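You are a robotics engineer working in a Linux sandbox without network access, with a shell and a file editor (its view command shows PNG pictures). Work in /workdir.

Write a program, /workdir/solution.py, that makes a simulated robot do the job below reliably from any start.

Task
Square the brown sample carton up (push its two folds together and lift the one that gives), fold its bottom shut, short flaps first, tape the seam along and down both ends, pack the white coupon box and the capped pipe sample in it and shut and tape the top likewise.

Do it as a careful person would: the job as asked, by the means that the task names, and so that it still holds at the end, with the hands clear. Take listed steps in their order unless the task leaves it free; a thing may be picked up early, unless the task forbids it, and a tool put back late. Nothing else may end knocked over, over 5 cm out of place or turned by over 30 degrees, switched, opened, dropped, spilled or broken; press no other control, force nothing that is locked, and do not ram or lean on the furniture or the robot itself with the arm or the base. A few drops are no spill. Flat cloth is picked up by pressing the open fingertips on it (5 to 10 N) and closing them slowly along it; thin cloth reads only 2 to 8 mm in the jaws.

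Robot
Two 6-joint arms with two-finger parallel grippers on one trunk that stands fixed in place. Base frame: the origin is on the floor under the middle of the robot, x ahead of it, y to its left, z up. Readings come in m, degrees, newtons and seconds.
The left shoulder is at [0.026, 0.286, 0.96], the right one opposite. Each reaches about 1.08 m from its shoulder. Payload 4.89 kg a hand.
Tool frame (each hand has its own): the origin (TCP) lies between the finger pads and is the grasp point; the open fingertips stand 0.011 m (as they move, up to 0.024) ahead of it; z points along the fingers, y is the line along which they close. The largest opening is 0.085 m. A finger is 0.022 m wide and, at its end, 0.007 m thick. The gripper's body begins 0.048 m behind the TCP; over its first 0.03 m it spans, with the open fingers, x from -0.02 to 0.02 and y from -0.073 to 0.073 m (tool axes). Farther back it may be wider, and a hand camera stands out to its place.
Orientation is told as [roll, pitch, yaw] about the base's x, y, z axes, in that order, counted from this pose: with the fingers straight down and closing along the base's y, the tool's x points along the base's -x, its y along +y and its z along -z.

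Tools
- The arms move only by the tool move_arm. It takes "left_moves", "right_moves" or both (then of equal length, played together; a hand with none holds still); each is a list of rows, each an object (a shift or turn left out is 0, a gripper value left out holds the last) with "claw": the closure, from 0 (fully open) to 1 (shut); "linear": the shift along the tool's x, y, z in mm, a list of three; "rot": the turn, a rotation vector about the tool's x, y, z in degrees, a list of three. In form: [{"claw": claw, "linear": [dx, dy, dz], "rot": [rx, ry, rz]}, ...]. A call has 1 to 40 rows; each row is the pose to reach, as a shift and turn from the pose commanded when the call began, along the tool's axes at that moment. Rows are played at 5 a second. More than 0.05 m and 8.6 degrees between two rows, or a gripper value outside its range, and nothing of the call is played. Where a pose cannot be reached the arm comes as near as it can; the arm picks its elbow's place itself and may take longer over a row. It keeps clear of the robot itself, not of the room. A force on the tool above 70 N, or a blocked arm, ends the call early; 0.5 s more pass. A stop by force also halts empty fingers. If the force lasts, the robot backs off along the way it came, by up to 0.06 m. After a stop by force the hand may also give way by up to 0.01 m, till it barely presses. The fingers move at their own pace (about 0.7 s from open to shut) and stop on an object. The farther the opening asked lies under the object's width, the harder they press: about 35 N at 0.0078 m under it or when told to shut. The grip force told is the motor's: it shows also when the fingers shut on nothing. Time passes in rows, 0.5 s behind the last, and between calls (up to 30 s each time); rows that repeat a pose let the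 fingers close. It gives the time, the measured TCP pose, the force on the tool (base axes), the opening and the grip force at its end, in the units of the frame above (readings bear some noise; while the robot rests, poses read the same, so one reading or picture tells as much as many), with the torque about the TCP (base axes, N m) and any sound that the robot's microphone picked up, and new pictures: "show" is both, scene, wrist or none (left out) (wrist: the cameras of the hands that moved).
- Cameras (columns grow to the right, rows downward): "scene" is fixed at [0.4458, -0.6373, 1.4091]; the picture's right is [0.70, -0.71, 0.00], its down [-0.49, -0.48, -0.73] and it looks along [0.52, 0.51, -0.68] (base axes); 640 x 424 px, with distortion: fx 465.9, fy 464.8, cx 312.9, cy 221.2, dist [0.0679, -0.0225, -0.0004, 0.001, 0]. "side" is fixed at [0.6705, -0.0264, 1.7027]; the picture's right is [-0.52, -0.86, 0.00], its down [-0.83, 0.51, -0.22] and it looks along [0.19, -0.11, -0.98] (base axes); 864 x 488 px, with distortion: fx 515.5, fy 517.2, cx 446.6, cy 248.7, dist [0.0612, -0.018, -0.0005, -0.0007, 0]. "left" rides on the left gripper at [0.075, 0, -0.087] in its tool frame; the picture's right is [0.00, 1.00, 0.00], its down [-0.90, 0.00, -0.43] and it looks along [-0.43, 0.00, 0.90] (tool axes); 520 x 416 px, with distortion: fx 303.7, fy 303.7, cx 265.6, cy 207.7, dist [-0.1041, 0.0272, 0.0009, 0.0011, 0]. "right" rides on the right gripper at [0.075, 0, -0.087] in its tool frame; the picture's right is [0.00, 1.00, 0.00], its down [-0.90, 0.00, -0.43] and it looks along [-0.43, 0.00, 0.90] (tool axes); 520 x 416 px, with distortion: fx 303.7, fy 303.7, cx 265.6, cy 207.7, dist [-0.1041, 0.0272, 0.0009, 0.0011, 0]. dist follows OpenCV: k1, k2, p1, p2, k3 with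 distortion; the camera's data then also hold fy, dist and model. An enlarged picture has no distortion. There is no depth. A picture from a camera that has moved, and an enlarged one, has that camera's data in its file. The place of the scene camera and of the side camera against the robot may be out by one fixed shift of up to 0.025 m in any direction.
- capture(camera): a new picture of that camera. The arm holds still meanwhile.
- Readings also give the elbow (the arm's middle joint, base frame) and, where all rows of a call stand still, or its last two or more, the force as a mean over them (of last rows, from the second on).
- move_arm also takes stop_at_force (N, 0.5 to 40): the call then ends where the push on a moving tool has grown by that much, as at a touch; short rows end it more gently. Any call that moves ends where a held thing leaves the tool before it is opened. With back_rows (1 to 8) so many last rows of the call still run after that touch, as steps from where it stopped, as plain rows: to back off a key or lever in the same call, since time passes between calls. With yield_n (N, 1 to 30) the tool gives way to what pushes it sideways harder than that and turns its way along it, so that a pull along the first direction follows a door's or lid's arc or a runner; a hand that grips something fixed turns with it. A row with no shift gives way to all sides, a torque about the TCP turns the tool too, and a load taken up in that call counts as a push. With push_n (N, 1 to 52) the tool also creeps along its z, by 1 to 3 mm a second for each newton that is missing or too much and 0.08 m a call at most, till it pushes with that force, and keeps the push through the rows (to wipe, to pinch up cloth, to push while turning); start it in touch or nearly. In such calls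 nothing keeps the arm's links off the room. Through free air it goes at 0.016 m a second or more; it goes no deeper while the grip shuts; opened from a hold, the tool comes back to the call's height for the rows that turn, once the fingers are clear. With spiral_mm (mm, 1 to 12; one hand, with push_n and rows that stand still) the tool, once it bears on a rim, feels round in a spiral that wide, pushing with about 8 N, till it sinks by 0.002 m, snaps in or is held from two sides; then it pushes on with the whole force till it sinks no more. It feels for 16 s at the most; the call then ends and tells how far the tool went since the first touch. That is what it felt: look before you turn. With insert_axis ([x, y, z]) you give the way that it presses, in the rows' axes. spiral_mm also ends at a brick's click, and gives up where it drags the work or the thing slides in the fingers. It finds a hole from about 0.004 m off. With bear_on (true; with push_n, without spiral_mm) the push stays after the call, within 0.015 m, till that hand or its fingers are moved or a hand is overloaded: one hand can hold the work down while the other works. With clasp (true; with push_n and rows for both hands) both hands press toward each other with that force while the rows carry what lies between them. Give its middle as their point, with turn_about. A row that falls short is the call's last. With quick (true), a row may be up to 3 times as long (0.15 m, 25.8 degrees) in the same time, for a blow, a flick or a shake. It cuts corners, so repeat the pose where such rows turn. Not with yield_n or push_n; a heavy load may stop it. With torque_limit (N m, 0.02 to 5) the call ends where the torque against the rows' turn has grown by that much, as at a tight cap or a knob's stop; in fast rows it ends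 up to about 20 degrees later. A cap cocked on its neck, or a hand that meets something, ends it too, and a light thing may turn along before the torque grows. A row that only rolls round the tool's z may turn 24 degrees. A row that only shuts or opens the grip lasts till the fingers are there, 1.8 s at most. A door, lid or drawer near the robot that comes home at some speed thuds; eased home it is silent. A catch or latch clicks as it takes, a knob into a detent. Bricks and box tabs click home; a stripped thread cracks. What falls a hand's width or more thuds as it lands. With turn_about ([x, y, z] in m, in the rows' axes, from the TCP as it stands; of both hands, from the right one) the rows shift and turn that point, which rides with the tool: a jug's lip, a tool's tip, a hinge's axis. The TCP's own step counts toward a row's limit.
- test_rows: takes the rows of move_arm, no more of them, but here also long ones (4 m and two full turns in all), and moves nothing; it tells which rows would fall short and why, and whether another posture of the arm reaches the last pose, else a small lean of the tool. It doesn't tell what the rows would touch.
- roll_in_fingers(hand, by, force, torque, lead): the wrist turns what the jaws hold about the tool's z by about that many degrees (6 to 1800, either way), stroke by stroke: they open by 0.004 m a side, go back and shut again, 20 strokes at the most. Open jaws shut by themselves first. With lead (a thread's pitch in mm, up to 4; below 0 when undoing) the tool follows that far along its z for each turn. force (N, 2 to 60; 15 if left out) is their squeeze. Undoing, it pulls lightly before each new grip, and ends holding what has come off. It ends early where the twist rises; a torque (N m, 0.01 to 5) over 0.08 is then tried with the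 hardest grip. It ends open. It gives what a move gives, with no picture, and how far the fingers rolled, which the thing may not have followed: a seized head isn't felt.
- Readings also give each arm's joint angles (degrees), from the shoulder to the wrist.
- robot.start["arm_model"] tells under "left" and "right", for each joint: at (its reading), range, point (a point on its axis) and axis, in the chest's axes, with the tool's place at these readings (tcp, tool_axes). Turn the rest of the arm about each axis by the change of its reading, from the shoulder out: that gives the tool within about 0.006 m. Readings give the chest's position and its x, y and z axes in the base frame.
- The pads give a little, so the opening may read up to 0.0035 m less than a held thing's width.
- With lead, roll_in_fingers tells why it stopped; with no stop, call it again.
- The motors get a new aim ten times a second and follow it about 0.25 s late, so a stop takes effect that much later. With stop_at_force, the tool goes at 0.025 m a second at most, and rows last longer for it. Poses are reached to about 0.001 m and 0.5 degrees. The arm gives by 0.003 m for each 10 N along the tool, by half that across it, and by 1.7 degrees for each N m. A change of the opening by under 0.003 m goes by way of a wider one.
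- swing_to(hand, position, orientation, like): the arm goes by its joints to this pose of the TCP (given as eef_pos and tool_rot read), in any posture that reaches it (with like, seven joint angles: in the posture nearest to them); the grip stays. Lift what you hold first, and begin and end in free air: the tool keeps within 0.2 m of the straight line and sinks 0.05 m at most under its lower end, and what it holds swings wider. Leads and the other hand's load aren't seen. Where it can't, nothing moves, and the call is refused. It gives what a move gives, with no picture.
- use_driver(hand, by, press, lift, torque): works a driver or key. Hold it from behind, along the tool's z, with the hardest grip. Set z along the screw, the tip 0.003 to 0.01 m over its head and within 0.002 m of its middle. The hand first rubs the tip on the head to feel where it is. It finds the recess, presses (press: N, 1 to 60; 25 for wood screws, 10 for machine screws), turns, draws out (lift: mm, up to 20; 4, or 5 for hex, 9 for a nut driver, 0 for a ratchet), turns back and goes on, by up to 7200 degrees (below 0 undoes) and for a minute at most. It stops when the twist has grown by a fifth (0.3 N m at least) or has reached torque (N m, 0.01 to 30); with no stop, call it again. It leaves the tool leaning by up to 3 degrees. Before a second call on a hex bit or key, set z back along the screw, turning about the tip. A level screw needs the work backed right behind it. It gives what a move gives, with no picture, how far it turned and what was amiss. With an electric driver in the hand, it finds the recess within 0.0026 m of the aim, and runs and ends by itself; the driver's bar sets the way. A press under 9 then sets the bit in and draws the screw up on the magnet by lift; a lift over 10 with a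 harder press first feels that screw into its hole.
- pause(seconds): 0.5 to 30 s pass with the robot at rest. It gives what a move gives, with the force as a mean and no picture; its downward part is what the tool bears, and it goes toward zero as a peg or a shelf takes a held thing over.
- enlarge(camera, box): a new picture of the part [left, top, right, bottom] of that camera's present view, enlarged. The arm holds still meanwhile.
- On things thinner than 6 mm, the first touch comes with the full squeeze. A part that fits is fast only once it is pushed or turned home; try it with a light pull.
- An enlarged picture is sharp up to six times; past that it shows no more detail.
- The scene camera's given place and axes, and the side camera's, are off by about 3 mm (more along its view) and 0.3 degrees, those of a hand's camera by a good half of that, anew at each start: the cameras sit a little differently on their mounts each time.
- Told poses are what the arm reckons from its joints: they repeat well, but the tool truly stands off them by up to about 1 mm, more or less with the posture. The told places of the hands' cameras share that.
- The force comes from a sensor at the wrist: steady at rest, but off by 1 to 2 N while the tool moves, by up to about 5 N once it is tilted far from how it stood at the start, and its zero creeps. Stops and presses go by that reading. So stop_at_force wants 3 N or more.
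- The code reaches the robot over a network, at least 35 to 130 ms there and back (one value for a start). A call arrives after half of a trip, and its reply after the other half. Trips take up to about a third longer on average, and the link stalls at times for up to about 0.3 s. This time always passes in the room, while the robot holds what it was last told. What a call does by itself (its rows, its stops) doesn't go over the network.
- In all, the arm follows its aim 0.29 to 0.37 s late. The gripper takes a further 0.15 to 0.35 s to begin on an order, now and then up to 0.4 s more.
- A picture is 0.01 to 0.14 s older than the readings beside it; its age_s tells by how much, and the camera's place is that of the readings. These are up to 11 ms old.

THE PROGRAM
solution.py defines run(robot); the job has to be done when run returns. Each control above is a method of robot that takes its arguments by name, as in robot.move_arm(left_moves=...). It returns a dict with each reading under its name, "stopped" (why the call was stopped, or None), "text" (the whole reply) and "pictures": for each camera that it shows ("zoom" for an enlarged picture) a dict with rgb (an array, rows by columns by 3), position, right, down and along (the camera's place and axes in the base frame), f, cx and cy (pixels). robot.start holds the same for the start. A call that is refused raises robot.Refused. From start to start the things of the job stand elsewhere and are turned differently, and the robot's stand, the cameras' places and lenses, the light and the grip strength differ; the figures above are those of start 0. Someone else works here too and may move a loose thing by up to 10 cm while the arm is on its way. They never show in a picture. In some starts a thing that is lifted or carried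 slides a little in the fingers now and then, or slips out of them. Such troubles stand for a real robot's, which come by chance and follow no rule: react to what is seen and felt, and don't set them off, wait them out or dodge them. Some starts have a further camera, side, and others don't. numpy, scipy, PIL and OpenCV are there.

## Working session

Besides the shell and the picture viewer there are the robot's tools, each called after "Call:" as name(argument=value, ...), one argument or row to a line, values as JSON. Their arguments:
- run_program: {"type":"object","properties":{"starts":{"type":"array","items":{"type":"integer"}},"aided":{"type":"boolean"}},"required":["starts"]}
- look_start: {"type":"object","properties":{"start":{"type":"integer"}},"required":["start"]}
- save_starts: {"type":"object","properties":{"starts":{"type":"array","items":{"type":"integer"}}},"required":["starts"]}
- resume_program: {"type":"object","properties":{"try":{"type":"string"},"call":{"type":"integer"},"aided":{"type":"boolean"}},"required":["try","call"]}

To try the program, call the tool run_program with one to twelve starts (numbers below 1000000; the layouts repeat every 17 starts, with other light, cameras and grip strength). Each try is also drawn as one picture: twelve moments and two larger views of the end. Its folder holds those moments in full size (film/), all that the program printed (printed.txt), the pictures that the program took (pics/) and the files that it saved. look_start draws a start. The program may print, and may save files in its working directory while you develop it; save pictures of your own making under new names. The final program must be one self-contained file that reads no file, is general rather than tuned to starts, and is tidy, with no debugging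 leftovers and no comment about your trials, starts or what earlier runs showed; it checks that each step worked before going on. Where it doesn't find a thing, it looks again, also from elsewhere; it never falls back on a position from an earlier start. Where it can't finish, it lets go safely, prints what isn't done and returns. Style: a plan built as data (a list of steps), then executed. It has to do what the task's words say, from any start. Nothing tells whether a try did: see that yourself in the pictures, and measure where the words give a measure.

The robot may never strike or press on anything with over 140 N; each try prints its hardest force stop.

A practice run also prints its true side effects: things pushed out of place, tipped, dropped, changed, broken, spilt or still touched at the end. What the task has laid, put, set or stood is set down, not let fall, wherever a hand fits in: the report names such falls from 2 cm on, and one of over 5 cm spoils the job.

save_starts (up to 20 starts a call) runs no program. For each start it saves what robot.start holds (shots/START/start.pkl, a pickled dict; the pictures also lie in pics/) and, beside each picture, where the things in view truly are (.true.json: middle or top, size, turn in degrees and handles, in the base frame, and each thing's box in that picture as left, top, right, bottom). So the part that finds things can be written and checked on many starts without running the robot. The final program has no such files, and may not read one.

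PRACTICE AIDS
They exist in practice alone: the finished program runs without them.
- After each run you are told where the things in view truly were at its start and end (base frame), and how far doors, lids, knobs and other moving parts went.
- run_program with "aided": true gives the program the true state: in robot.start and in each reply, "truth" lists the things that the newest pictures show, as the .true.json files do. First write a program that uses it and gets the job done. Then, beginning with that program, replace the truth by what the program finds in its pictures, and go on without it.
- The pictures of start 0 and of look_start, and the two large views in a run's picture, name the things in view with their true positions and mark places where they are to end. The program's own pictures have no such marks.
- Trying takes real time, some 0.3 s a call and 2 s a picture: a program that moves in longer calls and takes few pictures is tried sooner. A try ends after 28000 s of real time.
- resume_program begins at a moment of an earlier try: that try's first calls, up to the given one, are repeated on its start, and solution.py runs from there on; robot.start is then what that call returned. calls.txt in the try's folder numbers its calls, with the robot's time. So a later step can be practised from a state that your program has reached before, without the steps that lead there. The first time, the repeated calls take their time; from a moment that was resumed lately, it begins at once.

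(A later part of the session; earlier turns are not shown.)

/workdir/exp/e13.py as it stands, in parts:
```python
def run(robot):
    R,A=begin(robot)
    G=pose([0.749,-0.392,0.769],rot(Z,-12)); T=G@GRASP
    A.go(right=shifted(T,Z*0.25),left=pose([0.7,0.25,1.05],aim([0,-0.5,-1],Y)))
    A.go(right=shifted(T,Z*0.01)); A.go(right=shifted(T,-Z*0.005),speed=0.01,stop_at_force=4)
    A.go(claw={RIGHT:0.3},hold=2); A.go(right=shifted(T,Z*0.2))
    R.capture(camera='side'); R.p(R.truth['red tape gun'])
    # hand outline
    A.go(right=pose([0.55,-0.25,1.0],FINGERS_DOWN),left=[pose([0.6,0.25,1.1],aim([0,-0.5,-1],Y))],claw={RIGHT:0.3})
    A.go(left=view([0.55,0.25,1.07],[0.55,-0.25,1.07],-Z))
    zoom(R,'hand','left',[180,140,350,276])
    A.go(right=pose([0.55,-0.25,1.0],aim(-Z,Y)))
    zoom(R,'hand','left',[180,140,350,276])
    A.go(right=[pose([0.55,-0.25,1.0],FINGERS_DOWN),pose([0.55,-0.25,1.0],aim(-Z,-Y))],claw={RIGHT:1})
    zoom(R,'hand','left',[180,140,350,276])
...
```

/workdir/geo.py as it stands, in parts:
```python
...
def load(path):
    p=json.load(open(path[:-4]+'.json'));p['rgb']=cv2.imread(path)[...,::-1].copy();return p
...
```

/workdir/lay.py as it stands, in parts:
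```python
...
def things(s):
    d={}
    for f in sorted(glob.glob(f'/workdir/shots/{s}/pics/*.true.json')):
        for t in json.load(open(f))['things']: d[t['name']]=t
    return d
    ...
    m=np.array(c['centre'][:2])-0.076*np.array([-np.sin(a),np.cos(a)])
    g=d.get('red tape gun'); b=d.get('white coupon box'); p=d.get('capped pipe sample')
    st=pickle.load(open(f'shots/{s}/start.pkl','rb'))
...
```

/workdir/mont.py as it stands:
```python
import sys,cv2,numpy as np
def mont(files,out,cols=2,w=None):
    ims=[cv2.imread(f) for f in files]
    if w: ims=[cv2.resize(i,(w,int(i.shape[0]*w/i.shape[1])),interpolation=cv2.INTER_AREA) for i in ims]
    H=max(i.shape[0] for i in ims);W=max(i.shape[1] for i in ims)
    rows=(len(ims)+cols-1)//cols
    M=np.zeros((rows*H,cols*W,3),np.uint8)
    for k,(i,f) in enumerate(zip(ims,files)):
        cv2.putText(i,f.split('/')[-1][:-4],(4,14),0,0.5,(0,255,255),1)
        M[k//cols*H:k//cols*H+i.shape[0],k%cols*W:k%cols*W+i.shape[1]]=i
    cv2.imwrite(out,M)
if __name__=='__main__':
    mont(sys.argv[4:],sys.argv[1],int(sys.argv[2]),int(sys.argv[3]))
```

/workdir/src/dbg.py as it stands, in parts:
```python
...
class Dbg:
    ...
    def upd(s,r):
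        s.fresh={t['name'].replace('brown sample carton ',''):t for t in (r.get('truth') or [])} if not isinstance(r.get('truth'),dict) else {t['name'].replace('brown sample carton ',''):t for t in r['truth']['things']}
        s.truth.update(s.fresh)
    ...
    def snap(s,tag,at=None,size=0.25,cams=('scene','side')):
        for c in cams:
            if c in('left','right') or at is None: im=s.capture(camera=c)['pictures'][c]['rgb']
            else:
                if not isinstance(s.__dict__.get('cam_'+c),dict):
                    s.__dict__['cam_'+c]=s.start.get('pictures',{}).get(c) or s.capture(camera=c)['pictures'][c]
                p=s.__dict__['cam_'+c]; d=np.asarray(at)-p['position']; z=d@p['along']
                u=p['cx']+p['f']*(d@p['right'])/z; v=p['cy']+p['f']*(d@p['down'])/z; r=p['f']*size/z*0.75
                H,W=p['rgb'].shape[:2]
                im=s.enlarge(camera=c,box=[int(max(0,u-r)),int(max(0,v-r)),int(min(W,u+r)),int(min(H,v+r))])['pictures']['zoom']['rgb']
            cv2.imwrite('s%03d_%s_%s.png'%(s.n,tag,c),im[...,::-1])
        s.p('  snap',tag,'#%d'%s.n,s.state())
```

```bash
cd /workdir; cat > src/core.py <<'E'
"""Squares up a flat carton, shuts and tapes its bottom, packs two samples, shuts and tapes its top."""
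from dataclasses import dataclass, replace
import itertools
import re

import cv2
import numpy as np
from scipy.spatial.transform import Rotation

LEFT, RIGHT = "left", "right"
HANDS = (LEFT, RIGHT)
SIDE = {LEFT: 1, RIGHT: -1}
X, Y, Z = np.eye(3)
FINGERS_DOWN = np.diag([-1.0, 1.0, -1.0])
FINGER_HALF_WIDTH = 0.011
JAW_SPAN = 0.085
TABLE = 0.74


class Failed(Exception):
    """A step did not work."""


# ---------------------------------------------------------------- poses

def unit(v):
    v = np.asarray(v, float)
    return v / np.linalg.norm(v)


def sin(degrees):
    return np.sin(np.radians(degrees))


def cos(degrees):
    return np.cos(np.radians(degrees))


def wrap(degrees, period=360.0):
    return (degrees + period / 2) % period - period / 2


def rot(axis, degrees):
    return Rotation.from_rotvec(unit(axis) * np.radians(degrees)).as_matrix()


def pose(position=(0, 0, 0), axes=np.eye(3)):
    T = np.eye(4)
    T[:3, :3], T[:3, 3] = axes, position
    return T


def on_table(place):
    """The frame on the table top of a place given as (x, y, yaw)."""
    return pose((place[0], place[1], TABLE), rot(Z, place[2]))


def inverse(T):
    return pose(-T[:3, :3].T @ T[:3, 3], T[:3, :3].T)


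def apply(T, points):
    return np.asarray(points, float) @ T[:3, :3].T + T[:3, 3]


def raised(T, height):
    return pose(Z * height) @ T


def turn_between(A, B):
    return np.degrees(Rotation.from_matrix(A[:3, :3].T @ B[:3, :3]).as_rotvec())


def blend(A, B, t):
    turn = Rotation.from_rotvec(np.radians(turn_between(A, B)) * t).as_matrix()
    return pose(A[:3, 3] + t * (B[:3, 3] - A[:3, 3]), A[:3, :3] @ turn)


def apart(a, b):
    """The distance between two places on the table."""
    return float(np.hypot(a[0] - b[0], a[1] - b[1]))


def pitched(degrees):
    """Tool axes with the fingers tipped forward from straight down."""
    return rot(Y, -degrees) @ FINGERS_DOWN


def leaning(hand, degrees):
    """Tool axes with the wrist and its camera leaning out to the hand's own side."""
    return rot(Z, -90 * SIDE[hand]) @ pitched(degrees)


def claw_for(opening):
    return 1 - opening / JAW_SPAN


def fingertips_at(point, axes, claw, edge=0):
    """The tool pose that brings the fingertips' middle, or an edge (1: on the camera's side), to a point."""
    ahead = np.interp(claw, [0, 0.2, 0.4, 0.7, 1], [0.011, 0.0165, 0.0205, 0.0235, 0.024])
    return pose(np.asarray(point, float) - axes @ [edge * FINGER_HALF_WIDTH, 0, ahead], axes)


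# ---------------------------------------------------------------- arms

class Arms:
    """Moves the hands through poses given in the base frame."""

    def __init__(self, robot):
        self.robot = robot
        self.reading = robot.start
        self.told = {}
        self.holding = set()
        self.sounds = []
        self.resync(HANDS)

    def measured(self, hand):
        turn = Rotation.from_euler("xyz", self.reading[hand + "_tool_rot"], degrees=True)
        return pose(self.reading[hand + "_eef_pos"], turn.as_matrix() @ FINGERS_DOWN)

    def force(self, hand):
        return np.array(self.reading[hand + "_wrist_force"], float)

    def opening(self, hand):
        return self.reading[hand + "_opening"]

    def resync(self, hands):
        self.told.update({hand: self.measured(hand) for hand in hands})

    def move(self, ways, speed=0.2, spin=40.0, claw=None, hold=0, **options):
        """Takes each hand through its pose or list of poses; returns why they stopped short, if they did."""
        rows = self._rows(ways, speed, spin)
        rows += [rows[-1]] * hold
        while rows:
            part = list(itertools.takewhile(self._within_half_turn, rows[:40]))
            moves = {hand + "_moves": [self._step(hand, row[hand], claw) for row in part] for hand in ways}
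            self.reading = self.robot.move_arm(**moves, **options)
            self.told.update(part[-1])
            text, stop = self.reading["text"], self.reading["stopped"]
            self.sounds += re.findall(r"\w+", " ".join(re.findall(r"heard: (.*)", text)))
            if stop:
                self.resync(HANDS)
                if "left the tool" not in stop or self.holding & set(ways):
                    return stop
                left_at = re.search(r"row (\d+)", text)
                rest = rows[int(left_at[1]) - 1 if left_at else 0:] or rows[-1:]
                rows = self._rows({hand: [row[hand] for row in rest] for hand in ways}, speed, spin)
                continue
            short = [hand for hand in ways if hand + " hand out of reach" in text]
            if short:
                self.resync(short)
                return "the pose is out of reach"
            rows = rows[len(part):]
        return None

    def go(self, ways, **options):
        stop = self.move(ways, **options)
        if stop:
            raise Failed("a move ended early: " + stop)

    def set_claw(self, hands, claw):
        self.holding -= set(hands)
        self.move({hand: self.told[hand] for hand in hands}, claw=claw, hold=3)

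    def grip(self, hands, width):
        """Shuts the fingers on something of that width."""
        self.set_claw(hands, 1.0)
        self.holding |= set(hands)
        self.check_grip(hands, width)

    def check_grip(self, hands, width):
        for hand in hands:
            if not max(0.0015, width - 0.005) < self.opening(hand) < width + 0.005:
                raise Failed(f"the {hand} fingers stand {self.opening(hand):.4f} m apart, not {width:.4f} m")

    def reaches(self, hand, poses):
        try:
            reply = self.robot.test_rows(**{hand + "_moves": [self._step(hand, T, None) for T in poses]})
        except self.robot.Refused:
            return False
        return "fall short" not in reply["text"]

    def _rows(self, ways, speed, spin):
        ways = {hand: [self.told[hand], *np.reshape(way, (-1, 4, 4))] for hand, way in ways.items()}
        rows = []
        for k in range(max(map(len, ways.values())) - 1):
            legs = {hand: (way[min(k, len(way) - 1)], way[min(k + 1, len(way) - 1)]) for hand, way in ways.items()}
            seconds = max(max(np.linalg.norm(B[:3, 3] - A[:3, 3]) / speed, np.linalg.norm(turn_between(A, B)) / spin)
                          for A, B in legs.values())
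            count = max(1, int(np.ceil(5 * seconds - 1e-6)))
            rows += [{hand: blend(A, B, (i + 1) / count) for hand, (A, B) in legs.items()} for i in range(count)]
        return rows

    def _within_half_turn(self, row):
        return all(np.linalg.norm(turn_between(self.told[hand], T)) < 165 for hand, T in row.items())

    def _step(self, hand, T, claw):
        step = {"linear": ((inverse(self.told[hand]) @ T)[:3, 3] * 1000).tolist(),
                "rot": turn_between(self.told[hand], T).tolist()}
        if claw is not None:
            step["claw"] = float(claw)
        return step


E
cat > src/things.py <<'E'
# ---------------------------------------------------------------- the things of the job

CARD = 0.0036
HALF_LENGTH, HALF_WIDTH = 0.11, 0.075
SHORT_HINGE, LONG_HINGE, FLAP = 0.047, 0.0505, 0.075
BOTTOM, TOP = "bottom", "top"
OPEN, HALF_SHUT, SHUT = 0.0, 50.0, 90.0
FLAT, SQUARE = 2.0, 90.0
LYING = np.column_stack([Y, Z, X])


@dataclass(frozen=True, eq=False)
class Carton:
    """The carton's shape. Its own x runs along the seams, its z from the bottom to the top.

    attitude: its own axes in the frame of its place on the table
    corner: the angle between two walls at the folds
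    bottom, top: how far the short and the long flaps of that end are folded in
    """
    attitude: np.ndarray
    corner: float = FLAT
    bottom: tuple = (OPEN, OPEN)
    top: tuple = (OPEN, OPEN)
    name = "carton"

    def panels(self):
        """The corners of each wall and of its bottom and top flap, around the carton's middle."""
        slant = HALF_WIDTH * np.array([-cos(self.corner), sin(self.corner), 0])
        posts = [i * HALF_LENGTH * X + j * slant for i, j in ((-1, -1), (1, -1), (1, 1), (-1, 1))]
        panels = []
        for k in range(4):
            is_long = k % 2 == 0
            along = unit(posts[(k + 1) % 4] - posts[k])
            out = np.cross(along, Z)
            a, b = posts[k] + out * CARD / 2, posts[(k + 1) % 4] + out * CARD / 2
            hinge = Z * (LONG_HINGE if is_long else SHORT_HINGE)
            slot = along * (0.002 if is_long else 0.004)
            panels.append([a - hinge, b - hinge, b + hinge, a + hinge])
            for sign, folds in ((-1, self.bottom), (1, self.top)):
                flap = FLAP * (sign * Z * cos(folds[is_long]) - out * sin(folds[is_long]))
                c, d = a + slot + sign * hinge, b - slot + sign * hinge
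                panels.append([c, d, d + flap, c + flap])
        return np.array(panels) @ self.attitude.T

    def middle_height(self):
        return CARD / 2 - self.panels()[..., 2].min()

    def turned(self, axis, degrees):
        return replace(self, attitude=rot(axis, degrees) @ self.attitude)

    def folded(self, end, short, long):
        return replace(self, **{end: (short, long)})


@dataclass(frozen=True)
class Sample:
    name: str
    length: float
    width: float
    height: float
    is_round: bool


BOX = Sample("coupon box", 0.09, 0.05, 0.032, False)
PIPE = Sample("pipe sample", 0.051, 0.051, 0.044, True)


class Gun:
    """The tape gun as it lies: x from the handle to the nose, y to the blade's side."""
    name = "tape gun"
    height = 0.029
    handle_width = 0.022
    roll, roll_radius = np.array([0.129, 0.0265, 0.0]), 0.054
    roller, roller_radius = np.array([0.2355, -0.0325, 0.0]), 0.012
    grasp = pose([0.035, 0, 0.03], pitched(35))


GUN = Gun()


E
cat > src/job.py <<'E'
# ---------------------------------------------------------------- the steps

WORK_X = 0.735
CLEAR_HEIGHT = TABLE + 0.3


def for_both(function):
    return {hand: function(hand) for hand in HANDS}


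def footprint(sample, place):
    """Points around a sample's edge, seen from above."""
    if sample.is_round:
        points = [rot(Z, a) @ X * sample.width / 2 for a in range(0, 360, 20)]
    else:
        points = [(i * sample.length / 2, j * sample.width / 2, 0) for i in np.linspace(-1, 1, 9) for j in (-1, 0, 1)]
    return apply(on_table(place), points)[:, :2]


def gap(a, b):
    return np.linalg.norm(a[:, None] - b[None], axis=2).min()


class Job:
    def __init__(self, robot):
        self.arms = Arms(robot)
        self.eyes = Eyes(robot, self.arms)
        self.carton = Carton(LYING)
        self.carton_place = None
        self.places = {}
        self.gun_home = None
        self.gun_grasp = GUN.grasp
        self.spot = np.array([WORK_X, 0.0, 0.0])

    # ------------------------------------------------------------ looking

    def lookout(self, hand):
        return pose([self.spot[0] - 0.1, self.spot[1] + SIDE[hand] * 0.2, TABLE + 0.42],
                    rot(X, -28 * SIDE[hand]) @ pitched(5))

    def withdraw(self, hands=HANDS):
        """Lifts the hands clear and brings them, open, to where they overlook the carton."""
        arms = self.arms
        arms.go({h: raised(arms.told[h], np.clip(CLEAR_HEIGHT - arms.told[h][2, 3], 0, 0.12)) for h in hands})
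        arms.go({h: self.lookout(h) for h in hands}, claw=0.0, hold=2)
        arms.resync(hands)

    def see_carton(self, *shapes):
        """Looks where the carton is and which of the shapes it has; returns that shape."""
        self.carton, self.carton_place = self.eyes.find_carton(shapes or [self.carton], self.carton_place)
        return self.carton

    def expect(self, shape, others, complaint):
        self.withdraw()
        if self.see_carton(shape, *others) is not shape:
            raise Failed(complaint)

    def see(self, thing, hand):
        place = self.eyes.find_thing(thing, [hand])
        if place is None:
            raise Failed(f"the {thing.name} is not in sight")
        self.places[thing] = place
        return place

    def look_down(self, hand, point, height):
        self.arms.go({hand: pose([point[0] - 0.7 * height, point[1], TABLE + height], pitched(15))}, claw=0.0, hold=2)

    def survey(self):
        self.arms.go({LEFT: pose([0.6, 0.15, TABLE + 0.44], FINGERS_DOWN),
                      RIGHT: pose([0.6, -0.38, TABLE + 0.44], FINGERS_DOWN)}, claw=0.0, hold=2)
        self.see_carton()
        for sample in (BOX, PIPE):
            self.see(sample, LEFT)
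        self.gun_home = self.see(GUN, RIGHT)
        gun_edge = apply(on_table(self.gun_home), GUN.roll)[1] + GUN.roll_radius
        self.spot[1] = max(gun_edge + 0.3, -0.05)

    # ------------------------------------------------------------ the samples

    def others(self, sample):
        points = [footprint(s, self.places[s]) for s in (BOX, PIPE) if s is not sample and s in self.places]
        return np.vstack(points or [np.zeros((1, 2))])

    def choose_grip(self, sample, pitches):
        x, y, yaw = self.places[sample]
        yaws = [0, -30, 30, -60, 60, -90] if sample.is_round else [wrap(yaw + 20, 180) - 20]
        fingers = [(i * 0.011, j * 0.04, 0) for i in (-1, 0, 1) for j in (-1, 1)]
        for pitch, roll, turn in itertools.product(pitches, (0,), yaws):
            axes = rot(Z, turn) @ pitched(pitch)
            grip = fingertips_at([x, y, TABLE + sample.height - 0.021 + 0.006 * sin(pitch)], axes, 0.4)
            if gap(apply(grip, fingers)[:, :2], self.others(sample)) > (0.012 if sample.is_round else 0.004) \
                    and self.arms.reaches(LEFT, [raised(grip, 0.09), grip]):
                return grip
        return None

    def pick(self, sample, pitches):
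        arms = self.arms
        for _ in range(4):
            before = self.places[sample]
            grip = self.choose_grip(sample, pitches)
            if grip is None:
                raise Failed(f"the {sample.name} is out of reach")
            arms.go({LEFT: raised(grip, 0.07)}, claw=claw_for(0.07), hold=2)
            if apart(self.see(sample, LEFT), before) < 0.004:
                break
        arms.go({LEFT: grip}, stop_at_force=8)
        arms.grip([LEFT], sample.width)
        return grip

    def in_the_way(self, sample):
        place = self.places[sample]
        return footprint(sample, place)[:, 1].min() < self.spot[1] + 0.2 or apart(place, (0.06, 0.42)) > 0.86

    def make_room(self):
        for sample in sorted((BOX, PIPE), key=lambda s: -self.places[s][1]):
            if self.in_the_way(sample):
                self.set_aside(sample)
        self.withdraw()

    def set_aside(self, sample):
        arms = self.arms
        spots = [np.array([WORK_X + dx, self.spot[1] + 0.245, 0.0]) for dx in (-0.05, 0.07, 0.01, -0.08, 0.12)]
        spot = max(spots, key=lambda s: min(gap(footprint(sample, s), self.others(sample)), 0.045))
        grip = self.pick(sample, (0, 15, 30, 45))
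        yaw = Rotation.from_matrix(grip[:3, :3] @ FINGERS_DOWN).as_euler("xyz", degrees=True)[2]
        put = on_table(spot) @ inverse(on_table([*self.places[sample][:2], yaw])) @ grip
        arms.go({LEFT: [raised(grip, 0.055), raised(put, 0.055), raised(put, 0.015)]}, speed=0.12, hold=1)
        arms.move({LEFT: raised(put, -0.004)}, speed=0.015, stop_at_force=4)
        arms.set_claw([LEFT], claw_for(0.07))
        arms.go({LEFT: raised(put, 0.09)}, hold=2)
        self.see(sample, LEFT)

    def pack(self, sample):
        arms = self.arms
        grip = self.pick(sample, (0,))
        C = on_table(self.carton_place)
        floor = grip[2, 3] - TABLE + 2 * CARD

        def inside(x, y, height, yaw):
            return C @ pose([x, y, floor + height], rot(Z, yaw) @ FINGERS_DOWN)

        arms.go({LEFT: [raised(grip, 0.2), inside(0, -0.0215, 0.195, -90)]}, hold=1)
        arms.go({LEFT: inside(0, -0.0215, 0.014, -90)}, stop_at_force=12)
        if sample is BOX:
            arms.go({LEFT: inside(0.02, 0.034, 0.012, 0)}, spin=25, hold=1)
        arms.move({LEFT: raised(arms.told[LEFT], -0.02)}, speed=0.015, stop_at_force=4)
        arms.set_claw([LEFT], claw_for(0.06))
        arms.go({LEFT: raised(arms.told[LEFT], 0.19)}, speed=0.08, hold=2)
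        self.eyes.find_packed(sample)
        del self.places[sample]
        self.withdraw()
        self.see_carton()

    # ------------------------------------------------------------ squaring up

    def slide_blank(self):
        arms = self.arms
        self.see_carton()
        start, goal = on_table(self.carton_place), on_table(self.spot - [0, HALF_WIDTH, 0])

        def finger(hand, frame, height):
            point = apply(frame, [0, 0.14 * SIDE[hand], 0.0105 - 0.002 * SIDE[hand] + height])
            return fingertips_at(point, rot(Z, -50 * SIDE[hand]) @ pitched(35), 1.0, 1)

        arms.go(for_both(lambda h: [finger(h, start, 0.12), finger(h, start, 0.012)]), claw=1.0)
        arms.go(for_both(lambda h: finger(h, start, -0.004)), speed=0.03, hold=2)
        arms.go(for_both(lambda h: [finger(h, blend(start, goal, t), -0.004) for t in np.linspace(0, 1, 9)]),
                speed=0.08, hold=2)
        self.carton_place = self.spot - [0, HALF_WIDTH, 0]
        self.withdraw()
        self.see_carton()

    def push_folds(self):
        arms = self.arms
        F = on_table(self.carton_place) @ pose([0, HALF_WIDTH, 0])

        def finger(hand, corner, squeeze):
            if hand == LEFT:
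                lean = np.interp(corner, [45, 80], [0, 28])
                height = 0.002 + 2 * FINGER_HALF_WIDTH * sin(lean)
                y = HALF_LENGTH + CARD * sin(corner) - squeeze
            else:
                lean = 0
                height = 2 * HALF_WIDTH * sin(corner) + CARD * (1 - cos(corner)) - np.interp(corner, [10, 50], [0.0032, 0.011])
                y = -HALF_LENGTH - 2 * HALF_WIDTH * cos(corner) - CARD * sin(corner) + squeeze
            return F @ fingertips_at([0, y, height], leaning(hand, lean), 0.4, -1)

        arms.go(for_both(lambda h: [raised(finger(h, FLAT, -0.01), z) for z in (0.15, 0.03)]), claw=0.4, hold=1)
        arms.go(for_both(lambda h: finger(h, FLAT, -0.01)), stop_at_force=8)
        arms.go(for_both(lambda h: finger(h, FLAT, 0.015)), speed=0.02, hold=2)
        arms.go(for_both(lambda h: finger(h, 10, 0.015)), speed=0.015, hold=2)
        arms.go(for_both(lambda h: finger(h, 15, 0.006)), speed=0.02, hold=2)
        for a, b in ((15, 45), (45, 70), (70, 92)):
            arms.go(for_both(lambda h: [finger(h, w, 0.005) for w in np.linspace(a, b, 7)]), speed=0.06, hold=2)
        arms.go(for_both(lambda h: [finger(h, w, 0.003) for w in np.linspace(92, 25, 14)]), speed=0.06, hold=2)
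        arms.go(for_both(lambda h: finger(h, 25, -0.012)), speed=0.06)
        self.withdraw()
        self.see_carton(*[replace(self.carton, corner=w) for w in (FLAT, *range(20, 60, 4))])

    def stand_up(self):
        arms = self.arms
        lying = self.carton
        F = on_table(self.carton_place) @ pose([0, HALF_WIDTH * cos(lying.corner), 0])

        def on_flap(hand, corner, twist=0):
            middle = np.array([-0.1, SIDE[hand] * HALF_LENGTH - HALF_WIDTH * cos(corner), CARD + HALF_WIDTH * sin(corner)])
            wall = rot(X, 90 - corner - twist)
            return F @ pose(middle + wall @ [0, SIDE[hand] * CARD / 2, 0.005], wall @ pitched(68))

        back = pose([0, 0, -0.07])
        arms.go(for_both(lambda h: [raised(on_flap(h, lying.corner) @ back, z) for z in (0.12, 0)]), claw=0.55, hold=1)
        arms.go(for_both(lambda h: on_flap(h, lying.corner)), stop_at_force=8)
        arms.grip(HANDS, CARD)
        arms.go(for_both(lambda h: [raised(on_flap(h, w), 0.005) for w in np.linspace(lying.corner, 135, 16)]), spin=25, hold=3)
        arms.go(for_both(lambda h: raised(on_flap(h, 135, 2), 0.005)), spin=25, hold=3)
        arms.go(for_both(lambda h: [raised(on_flap(h, w), 0.005) for w in np.linspace(135, SQUARE, 8)]), spin=25, hold=2)
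        square = replace(lying, corner=SQUARE)
        grips = for_both(lambda h: inverse(raised(F, square.middle_height())) @ on_flap(h, SQUARE))
        self.roll_over(square, grips)
        arms.set_claw(HANDS, 0.55)
        self.expect(square.turned(Y, 90), [square], "the carton does not stand")

    def roll_over(self, carton, grips):
        """Tips the held carton away from the robot by a quarter turn, just clear of the table."""
        def hand_at(hand, angle, clearance):
            height = carton.turned(Y, angle).middle_height() + clearance
            return on_table(self.spot) @ pose(Z * height, rot(Y, angle)) @ grips[hand]

        self.arms.go(for_both(lambda h: [hand_at(h, a, 0.008) for a in range(0, 91, 5)]), speed=0.1, spin=25, hold=2)
        self.arms.go(for_both(lambda h: hand_at(h, 90, -0.001)), speed=0.02, hold=2)
        self.carton_place = self.spot.copy()

    def tip_over(self):
        arms = self.arms
        carton = self.carton
        middle = raised(on_table(self.carton_place), carton.middle_height())

        def clasp(hand, clearance):
            point = SIDE[hand] * (HALF_WIDTH + CARD + clearance) * Y + 0.01 * carton.attitude[:, 2]
            return fingertips_at(point, rot(Y, -60) @ leaning(hand, 42), 0.35, -1)

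        arms.go(for_both(lambda h: [raised(middle @ clasp(h, 0.03), z) for z in (0.15, 0)]), claw=0.35)
        arms.go(for_both(lambda h: middle @ clasp(h, -0.005)), speed=0.03, hold=2)
        self.roll_over(carton, for_both(lambda h: clasp(h, -0.005)))
        arms.go(for_both(lambda h: pose(SIDE[h] * 0.035 * Y) @ arms.told[h]), speed=0.04)
        self.expect(carton.turned(Y, 90), [carton], "the carton has not turned over")

    def swing(self, degrees):
        """Turns the standing carton on the table by one of its upright long flaps."""
        arms = self.arms
        carton = self.carton
        grip = pose(axes=rot(Z, 0 if degrees > 0 else 90)) @ pose(
            [0, HALF_WIDTH + CARD / 2, carton.middle_height() + LONG_HINGE + 0.058], FINGERS_DOWN)
        start, goal = on_table(self.carton_place), on_table(self.spot + [0, 0, degrees])
        arms.go({LEFT: raised(start @ grip, 0.06)}, claw=0.5, hold=1)
        arms.go({LEFT: start @ grip}, stop_at_force=6)
        arms.grip([LEFT], CARD)
        arms.go({LEFT: [blend(start, goal, t) @ grip for t in np.linspace(0, 1, 13)]}, spin=30, hold=2)
        arms.set_claw([LEFT], 0.5)
        self.carton_place = self.spot.copy()
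        self.expect(carton.turned(Z, degrees), [carton], "the carton has not turned")

    # ------------------------------------------------------------ the flaps

    def flap_pusher(self, offset, hinge, lean, claw):
        """Gives the pose in which a hand bends the flap on its own side to an angle."""
        frame = raised(on_table(self.carton_place), self.carton.middle_height() + hinge)

        def pusher(hand, angle):
            side, axes = SIDE[hand], leaning(hand, lean(angle))
            flap = rot(X, side * angle)
            out = side * flap[:, 1]
            standoff = CARD / 2 + FINGER_HALF_WIDTH * abs(out @ axes[:, 0])
            return frame @ fingertips_at(side * (offset + CARD / 2) * Y + 0.055 * flap[:, 2] + standoff * out, axes, claw)

        return pusher

    def sweep(self, pusher, start, end, **options):
        self.arms.go(for_both(lambda h: [pusher(h, a) for a in np.linspace(start, end, 13)]), speed=0.08, **options)

    def fold_short_flaps(self, end):
        pusher = self.flap_pusher(HALF_LENGTH, SHORT_HINGE, lambda a: np.interp(a, [0, 150], [25, 4]), 1.0)
        self.arms.go(for_both(lambda h: [raised(pusher(h, -25), z) for z in (0.06, 0)]), claw=1.0)
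        self.sweep(pusher, -25, 90, hold=2)
        self.sweep(pusher, 90, 160, hold=3)
        self.sweep(pusher, 160, 60)
        self.expect(self.carton.folded(end, SHUT, OPEN), [self.carton.folded(end, a, OPEN) for a in (OPEN, 60)],
                    "the short flaps have sprung back")

    def fold_long_flaps(self, end):
        pusher = self.flap_pusher(HALF_WIDTH, LONG_HINGE, lambda a: 35, 0.3)
        self.arms.go(for_both(lambda h: [raised(pusher(h, -25), z) for z in (0.06, 0)]), claw=0.3, hold=1)
        self.sweep(pusher, -25, 60, stop_at_force=20, hold=2)
        self.sweep(pusher, 60, 97, hold=3)
        self.sweep(pusher, 97, 25)
        self.expect(self.carton.folded(end, SHUT, HALF_SHUT), [self.carton.folded(end, SHUT, OPEN)],
                    "the long flaps still stand up")

    # ------------------------------------------------------------ the tape

    def take_gun(self):
        arms = self.arms
        self.look_down(RIGHT, apply(on_table(self.places[GUN]), [0.08, 0, 0]), 0.25)
        grasp = on_table(self.see(GUN, RIGHT)) @ GUN.grasp
        arms.go({RIGHT: raised(grasp, 0.06)}, claw=0.3, hold=2)
        self.see(GUN, RIGHT)
        arms.go({RIGHT: grasp}, stop_at_force=8)
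        arms.grip([RIGHT], GUN.handle_width)
        self.eyes.gun_in_hand()
        arms.go({RIGHT: raised(grasp, 0.25)}, speed=0.12, hold=2)
        arms.check_grip([RIGHT], GUN.handle_width)

    def return_gun(self):
        arms = self.arms
        put = on_table(self.places[GUN]) @ self.gun_grasp
        arms.go({RIGHT: [raised(put, 0.28), raised(put, 0.02)]}, speed=0.15, hold=2)
        self.eyes.gun_in_hand()
        arms.move({RIGHT: raised(put, -0.006)}, speed=0.015, stop_at_force=5)
        arms.set_claw([RIGHT], 0.3)
        arms.go({RIGHT: raised(put, 0.08)})
        self.look_down(RIGHT, apply(on_table(self.places[GUN]), [0.08, 0, 0]), 0.25)
        self.see(GUN, RIGHT)
        self.withdraw()
        self.see_carton()

    def tape(self, end):
        arms = self.arms
        top = raised(on_table(self.carton_place), self.carton.middle_height() + LONG_HINGE + CARD / 2 * (end == TOP))
        nose_down = np.column_stack([-Z, X, -Y])
        wall = HALF_LENGTH + CARD + GUN.roller_radius

        def gun(x, z, lean, y=0.0):
            return top @ pose([x, y, z], rot(Y, -lean) @ nose_down) @ pose(-GUN.roller - GUN.height * Z) @ self.gun_grasp

        def on_seam(height):
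            return top @ fingertips_at([-0.06, 0, height], rot(Z, -45) @ pitched(40), 0.0, 1)

        def beside_seam(height):
            return top @ fingertips_at([0.02, 0.04, height], leaning(LEFT, 50), 0.0, 1)

        def roll(points, normal, depth, force, give):
            """Rolls through points (x, z, lean) of a face, keeping the roller pressed on it."""
            heard = arms.sounds.count("rip")
            for x, z, lean in points:
                for _ in range(8):
                    arms.go({RIGHT: gun(x - depth * normal[0], z - depth * normal[2], lean)}, speed=0.03, spin=15, hold=2)
                    pressing = (arms.force(RIGHT) - free) @ top[:3, :3] @ normal
                    depth += np.clip((force - pressing) * give, -0.003, 0.003)
                    if pressing > 0.7 * force:
                        break
                else:
                    raise Failed("the roller finds nothing to press on")
            if arms.sounds.count("rip") == heard:
                raise Failed("no tape was heard coming off the roll")
            return depth

        arms.go({RIGHT: gun(0.05, 0.07, 8, -0.2)}, hold=2)
        self.eyes.gun_in_hand()
        self.see_carton()
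        arms.go({LEFT: on_seam(0.08)}, claw=0.0)
        arms.go({LEFT: on_seam(-0.008)}, speed=0.04, hold=2)
        arms.go({RIGHT: [gun(wall + 0.02, 0.05, 8), gun(wall + 0.015, -0.055, 8)]}, speed=0.12, hold=4)
        free = arms.force(RIGHT)
        depth = roll([(wall, z, 8) for z in np.linspace(-0.055, -0.008, 4)], X, 0.002, 5.5, 0.0009)
        arms.go({RIGHT: [gun(wall - 0.012 + (0.012 - depth) * cos(a), 0.0105 * sin(a), 8) for a in (0, 30, 60, 90)]},
                speed=0.02)
        depth = roll([(x, GUN.roller_radius, 8) for x in np.linspace(0.104, 0.01, 6)], Z, 0.002, 6.0, 0.0003)
        arms.go({LEFT: [on_seam(0.04), pose(0.1 * Y) @ beside_seam(0.05)]}, speed=0.1)
        arms.go({RIGHT: gun(0.01, GUN.roller_radius - depth, 8)})
        roll([(x, GUN.roller_radius, lean) for x, lean in zip(np.linspace(-0.01, -0.102, 7), np.linspace(15, 55, 7))],
             Z, depth, 6.0, 0.0004)
        arms.go({LEFT: [beside_seam(0.04), beside_seam(0.005)]}, speed=0.1)
        arms.go({LEFT: beside_seam(-0.008)}, speed=0.02, hold=2)
        arms.go({RIGHT: [gun(-0.108, 0.0115, 55)] + [gun(0.012 - wall - 0.013 * sin(a), 0.013 * cos(a), 55)
                                                    for a in (0, 30, 60, 90)]}, speed=0.02, hold=4)
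        free = arms.force(RIGHT)
        depth = roll([(-wall, z, 55) for z in np.linspace(-0.009, -0.058, 5)], -X, 0.002, 5.5, 0.0006)
        heard = arms.sounds.count("snap")
        for lean in range(46, 29, -3):
            arms.go({RIGHT: gun(-wall + depth, -0.058, lean)}, spin=15, hold=2)
            if arms.sounds.count("snap") > heard:
                break
        else:
            raise Failed("the blade did not cut the tape")
        arms.go({RIGHT: gun(-wall - 0.03, -0.058, 45)}, speed=0.05)
        self.withdraw([LEFT])
        arms.go({RIGHT: [gun(-wall - 0.03, 0.05, 35), gun(-0.03, 0.06, 25, -0.2)]}, hold=2)
        self.eyes.gun_in_hand()
        self.carton = self.carton.folded(end, SHUT, SHUT)


def shutting(end):
    return [(f"fold the {end}'s short flaps", Job.fold_short_flaps, end),
            (f"turn the {end} seam toward the robot", Job.swing, -90),
            (f"fold the {end}'s long flaps", Job.fold_long_flaps, end),
            (f"take the tape gun for the {end}", Job.take_gun),
            (f"tape the {end}", Job.tape, end),
            (f"put the tape gun back after the {end}", Job.return_gun)]


PLAN = [("find the things", Job.survey),
        ("make room", Job.make_room),
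        ("slide the flat carton between the hands", Job.slide_blank),
        ("push the folds together", Job.push_folds),
        ("set the carton square and stand it bottom up", Job.stand_up),
        *shutting(BOTTOM),
        ("tip the carton on its end", Job.tip_over),
        ("tip the carton upright", Job.tip_over),
        ("turn the carton crosswise", Job.swing, 90),
        ("pack the coupon box", Job.pack, BOX),
        ("pack the pipe sample", Job.pack, PIPE),
        *shutting(TOP)]


E
cat > exp/aided.py <<'E'
import pickle,traceback
class Eyes:
    def __init__(s,R,arms): s.R=R; s.arms=arms; s.k=0
    def shoot(s,hands,**info):
        pics={}
        for h in hands:
            p=dict(s.R.capture(camera=h)['pictures'][h]); p['rgb']=cv2.imencode('.png',p['rgb'])[1]; p['opening']=s.arms.opening(h); p['tool']=s.arms.measured(h); pics[h]=p
        s.k+=1
        pickle.dump(dict(pics=pics,truth=dict(s.R.truth),step=s.R.step,call=s.R.n,tools={h:s.arms.measured(h) for h in HANDS},**info),open('look%03d.pkl'%s.k,'wb'))
    def find_carton(s,shapes,guess):
        for n in [n for n in s.R.truth if 'wall' in n or 'flap' in n or n in('brown sample carton','inside')]: del s.R.truth[n]
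        info=dict(kind='carton',shapes=[(c.attitude,c.corner,c.bottom,c.top) for c in shapes],guess=guess)
        for cam in('side','scene'):
            try: s.R.capture(camera=cam)
            except s.R.Refused: pass
            if 'brown sample carton' in s.R.truth: break
        s.shoot(HANDS,**info)
        c,place=true_carton(s.R.truth,shapes); s.R.p('  carton',place,c.corner); return c,place
    def find_thing(s,thing,hands):
        name={'coupon box':'white coupon box','pipe sample':'capped pipe sample','tape gun':'red tape gun'}[thing.name]
        old=s.R.truth.pop(name,None)
        s.shoot(hands,kind=thing.name)
        t=s.R.truth.get(name)
        if t is None: s.R.p('  NOT SEEN',name); t=s.R.truth[name]=old
        s.R.p('  ',name,t['centre'],t['yaw'],t['tilt'])
        return np.array([*(t['handles'][0] if thing is GUN else t['centre'])[:2],t['yaw']])
    def find_packed(s,thing): return s.find_thing(thing,[LEFT])
    def gun_in_hand(s):
        s.shoot(HANDS,kind='held'); t=s.R.truth['red tape gun']; T=GUN.grasp@inverse(s.arms.measured(RIGHT))
        s.R.p('   held',apply(T,t['handles'][0]),apply(T,t['centre']))
def true_carton(T,shapes):
    c=shapes[0]
    w=[t['now'] if 'back' not in n else 180-t['now'] for n,t in T.items() if 'wall' in n]
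    if w and len({q.corner for q in shapes})>1: c=replace(c,corner=w[0])
    m=replace(c,corner=w[0]) if w else c
    P=m.panels().mean(axis=1)
    obs=[np.array(t['centre']) for n,t in T.items() if ('wall' in n or 'flap' in n or n=='brown sample carton')]
    names=[n for n in T if ('wall' in n or 'flap' in n or n=='brown sample carton')]
    idx=[0 if n=='brown sample carton' else 3*['front','left','back','right'].index(n.split()[0])+(1 if 'bottom' in n else 2 if 'top' in n else 0) for n in names]
    a=P[idx][:,:2]; b=np.array(obs)[:,:2]; A=a-a.mean(0); B=b-b.mean(0)
    yaw=np.degrees(np.arctan2((A[:,0]*B[:,1]-A[:,1]*B[:,0]).sum(),(A*B).sum()))
    xy=b.mean(0)-rot(Z,yaw)[:2,:2]@a.mean(0)
    return c,np.array([*xy,yaw])
def run(robot):
    R=Dbg(robot); job=Job(R)
    for name,step,*args in PLAN:
        R.step=name; R.p('==',name)
        try: step(job,*args)
        except Exception as e:
            R.p('FAILED',traceback.format_exc()[-600:]); print('FAILED',name,e); return
E
cat > mk.sh <<'E'
#!/bin/bash
cd /workdir; cat src/core.py src/things.py src/job.py src/dbg.py "$@" > solution.py; python3 -m py_compile solution.py
E
./mk.sh exp/aided.py
```

```text
(no output)
```

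Call:
run_program(
  starts=[0],
  aided=true,
)

```text
start 0: the program ran to its end; ended at 3 s after 7 calls; force stops 0; side effects: none; picture: runs/020_start0/film.png
truly, at the start (base frame, m): brown sample carton middle [0.806, -0.149, 0.742], turned -80.0 degrees; white coupon box middle [0.887, 0.082, 0.756], turned -154.0 degrees; brown sample carton inside top [0.763, -0.156, 0.818], turned -80.0 degrees; capped pipe sample middle [0.86, 0.173, 0.762], turned 8.0 degrees; brown sample carton front bottom flap middle [0.719, -0.163, 0.742], turned to 0.0 degrees (shut 90.0, open 0.0); brown sample carton back bottom flap middle [0.744, -0.311, 0.751], turned to 0.0 degrees (shut 90.0, open 0.0); brown sample carton left bottom flap middle [0.717, -0.128, 0.748], turned to 0.0 degrees (shut 90.0, open 0.0); brown sample carton right bottom flap middle [0.754, -0.345, 0.744], turned to -0.0 degrees (shut 90.0, open 0.0); brown sample carton left wall middle [0.801, -0.114, 0.748], turned to 2.0 degrees (shut 90.0, open 0.0); brown sample carton back wall middle [0.832, -0.296, 0.751], turned to 178.0 degrees (shut 90.0, open 0.0); brown sample carton right wall middle [0.838, -0.331, 0.744], turned to 2.0 degrees (shut 90.0, open 0.0); brown sample carton left top flap middle [0.884, -0.1, 0.748], turned to 0.0 degrees (shut 90.0, open 0.0); brown sample carton front top flap middle [0.894, -0.134, 0.742], turned to 0.0 degrees (shut 90.0, open 0.0); brown sample carton back top flap middle [0.919, -0.281, 0.751], turned to 0.0 degrees (shut 90.0, open 0.0)
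truly, at the end (base frame, m): brown sample carton middle [0.806, -0.149, 0.742], turned -80.0 degrees; white coupon box middle [0.887, 0.082, 0.756], turned -154.0 degrees; brown sample carton inside top [0.763, -0.156, 0.818], turned -80.0 degrees; capped pipe sample middle [0.86, 0.173, 0.762], turned 8.0 degrees
truly, parts that move: brown sample carton front bottom flap turns from 90 (shut) to 0 (open) degrees: 0 at the start, 0 to 0 on the way, 0 at the end; brown sample carton back bottom flap turns from 90 (shut) to 0 (open) degrees: 0 at the start, 0 to 0 on the way, 0 at the end; brown sample carton left bottom flap turns from 90 (shut) to 0 (open) degrees: 0 at the start, 0 to 0 on the way, 0 at the end; brown sample carton right bottom flap turns from 90 (shut) to 0 (open) degrees: -0 at the start, -0 to -0 on the way, -0 at the end; brown sample carton left wall turns from 90 (shut) to 0 (open) degrees: 2 at the start, 2 to 2 on the way, 2 at the end; brown sample carton back wall turns from 90 (shut) to 0 (open) degrees: 178 at the start, 178 to 178 on the way, 178 at the end; brown sample carton right wall turns from 90 (shut) to 0 (open) degrees: 2 at the start, 2 to 2 on the way, 2 at the end; brown sample carton left top flap turns from 90 (shut) to 0 (open) degrees: 0 at the start, 0 to 0 on the way, 0 at the end
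FAILED find the things 'NoneType' object is not subscriptable
```

```bash
cd /workdir; cat $(ls -d runs/* | tail -1)/log.txt | cut -c1-230 | head -120
```

```text
== find the things
#1  L[600,150,1180] F[0.6,0.1,-0.4] o85.3 R[600,-380,1180] F[-0.2,-0.1,-0.3] o85.3 C[806,-149,742] y-80 t0
  carton [ 0.806 -0.224  0.   ] 2.0
   white coupon box [0.887, 0.082, 0.756] -154.0 0
   capped pipe sample [0.86, 0.173, 0.762] 8.0 0
  NOT SEEN red tape gun
FAILED Traceback (most recent call last):
  File "solution.py", line 794, in run
    try: step(job,*args)
         ~~~~^^^^^^^^^^^
  File "solution.py", line 358, in survey
    self.gun_home = self.see(GUN, RIGHT)
                    ~~~~~~~~^^^^^^^^^^^^
  File "solution.py", line 343, in see
    place = self.eyes.find_thing(thing, [hand])
  File "solution.py", line 771, in find_thing
    s.R.p('  ',name,t['centre'],t['yaw'],t['tilt'])
                    ~^^^^^^^^^^
TypeError: 'NoneType' object is not subscriptable
```

```bash
cd /workdir; ls runs/020_start0 runs/020_start0/pics; python3 - <<'E'
import pickle,glob
for f in sorted(glob.glob('/workdir/runs/020_start0/*.pkl')):
    print(f,list(pickle.load(open(f,'rb'))['truth']))
E
python3 mont.py v/a.png 2 520 runs/020_start0/pics/002_left.png runs/020_start0/pics/003_right.png
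```

```text
runs/020_start0:
calls.txt
film
film.png
log.txt
look001.pkl
look002.pkl
look003.pkl
look004.pkl
pics
printed.txt
solution.py

runs/020_start0/pics:
000_left.json
000_left.png
000_right.json
000_right.png
000_scene.json
000_scene.png
000_side.json
000_side.png
002_side.json
002_side.png
003_left.json
003_left.png
004_right.json
004_right.png
005_left.json
005_left.png
006_left.json
006_left.png
007_right.json
007_right.png
/workdir/runs/020_start0/look001.pkl ['white coupon box', 'capped pipe sample', 'brown sample carton', 'inside']
/workdir/runs/020_start0/look002.pkl ['capped pipe sample', 'brown sample carton', 'inside', 'white coupon box']
/workdir/runs/020_start0/look003.pkl ['brown sample carton', 'inside', 'white coupon box', 'capped pipe sample']
/workdir/runs/020_start0/look004.pkl ['brown sample carton', 'inside', 'white coupon box', 'capped pipe sample'][ WARN:0@0.007] global loadsave.cpp:275 findDecoder imread_('runs/020_start0/pics/002_left.png'): can't open/read file: check file path/integrity
[ WARN:0@0.007] global loadsave.cpp:275 findDecoder imread_('runs/020_start0/pics/003_right.png'): can't open/read file: check file path/integrity
Traceback (most recent call last):
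  File "/workdir/mont.py", line 13, in <module>
    mont(sys.argv[4:],sys.argv[1],int(sys.argv[2]),int(sys.argv[3]))
    ~~~~^^^^^^^^^^^^^^^^^^^^^^^^^^^^^^^^^^^^^^^^^^^^^^^^^^^^^^^^^^^^
  File "/workdir/mont.py", line 4, in mont
    if w: ims=[cv2.resize(i,(w,int(i.shape[0]*w/i.shape[1])),interpolation=cv2.INTER_AREA) for i in ims]
                                   ^^^^^^^
AttributeError: 'NoneType' object has no attribute 'shape'
```

View /workdir/v/a.png

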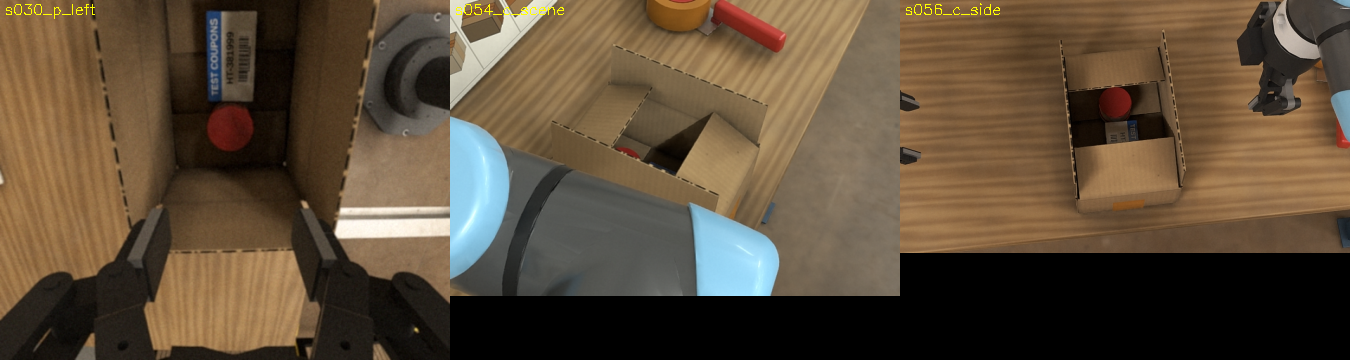

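```bash
cd /workdir; python3 mont.py v/a.png 3 520 runs/020_start0/pics/003_left.png runs/020_start0/pics/004_right.png shots/14/pics/000_right.png shots/13/pics/000_right.png shots/7/pics/000_left.png shots/10/pics/000_right.png
```

```text
(no output)
```

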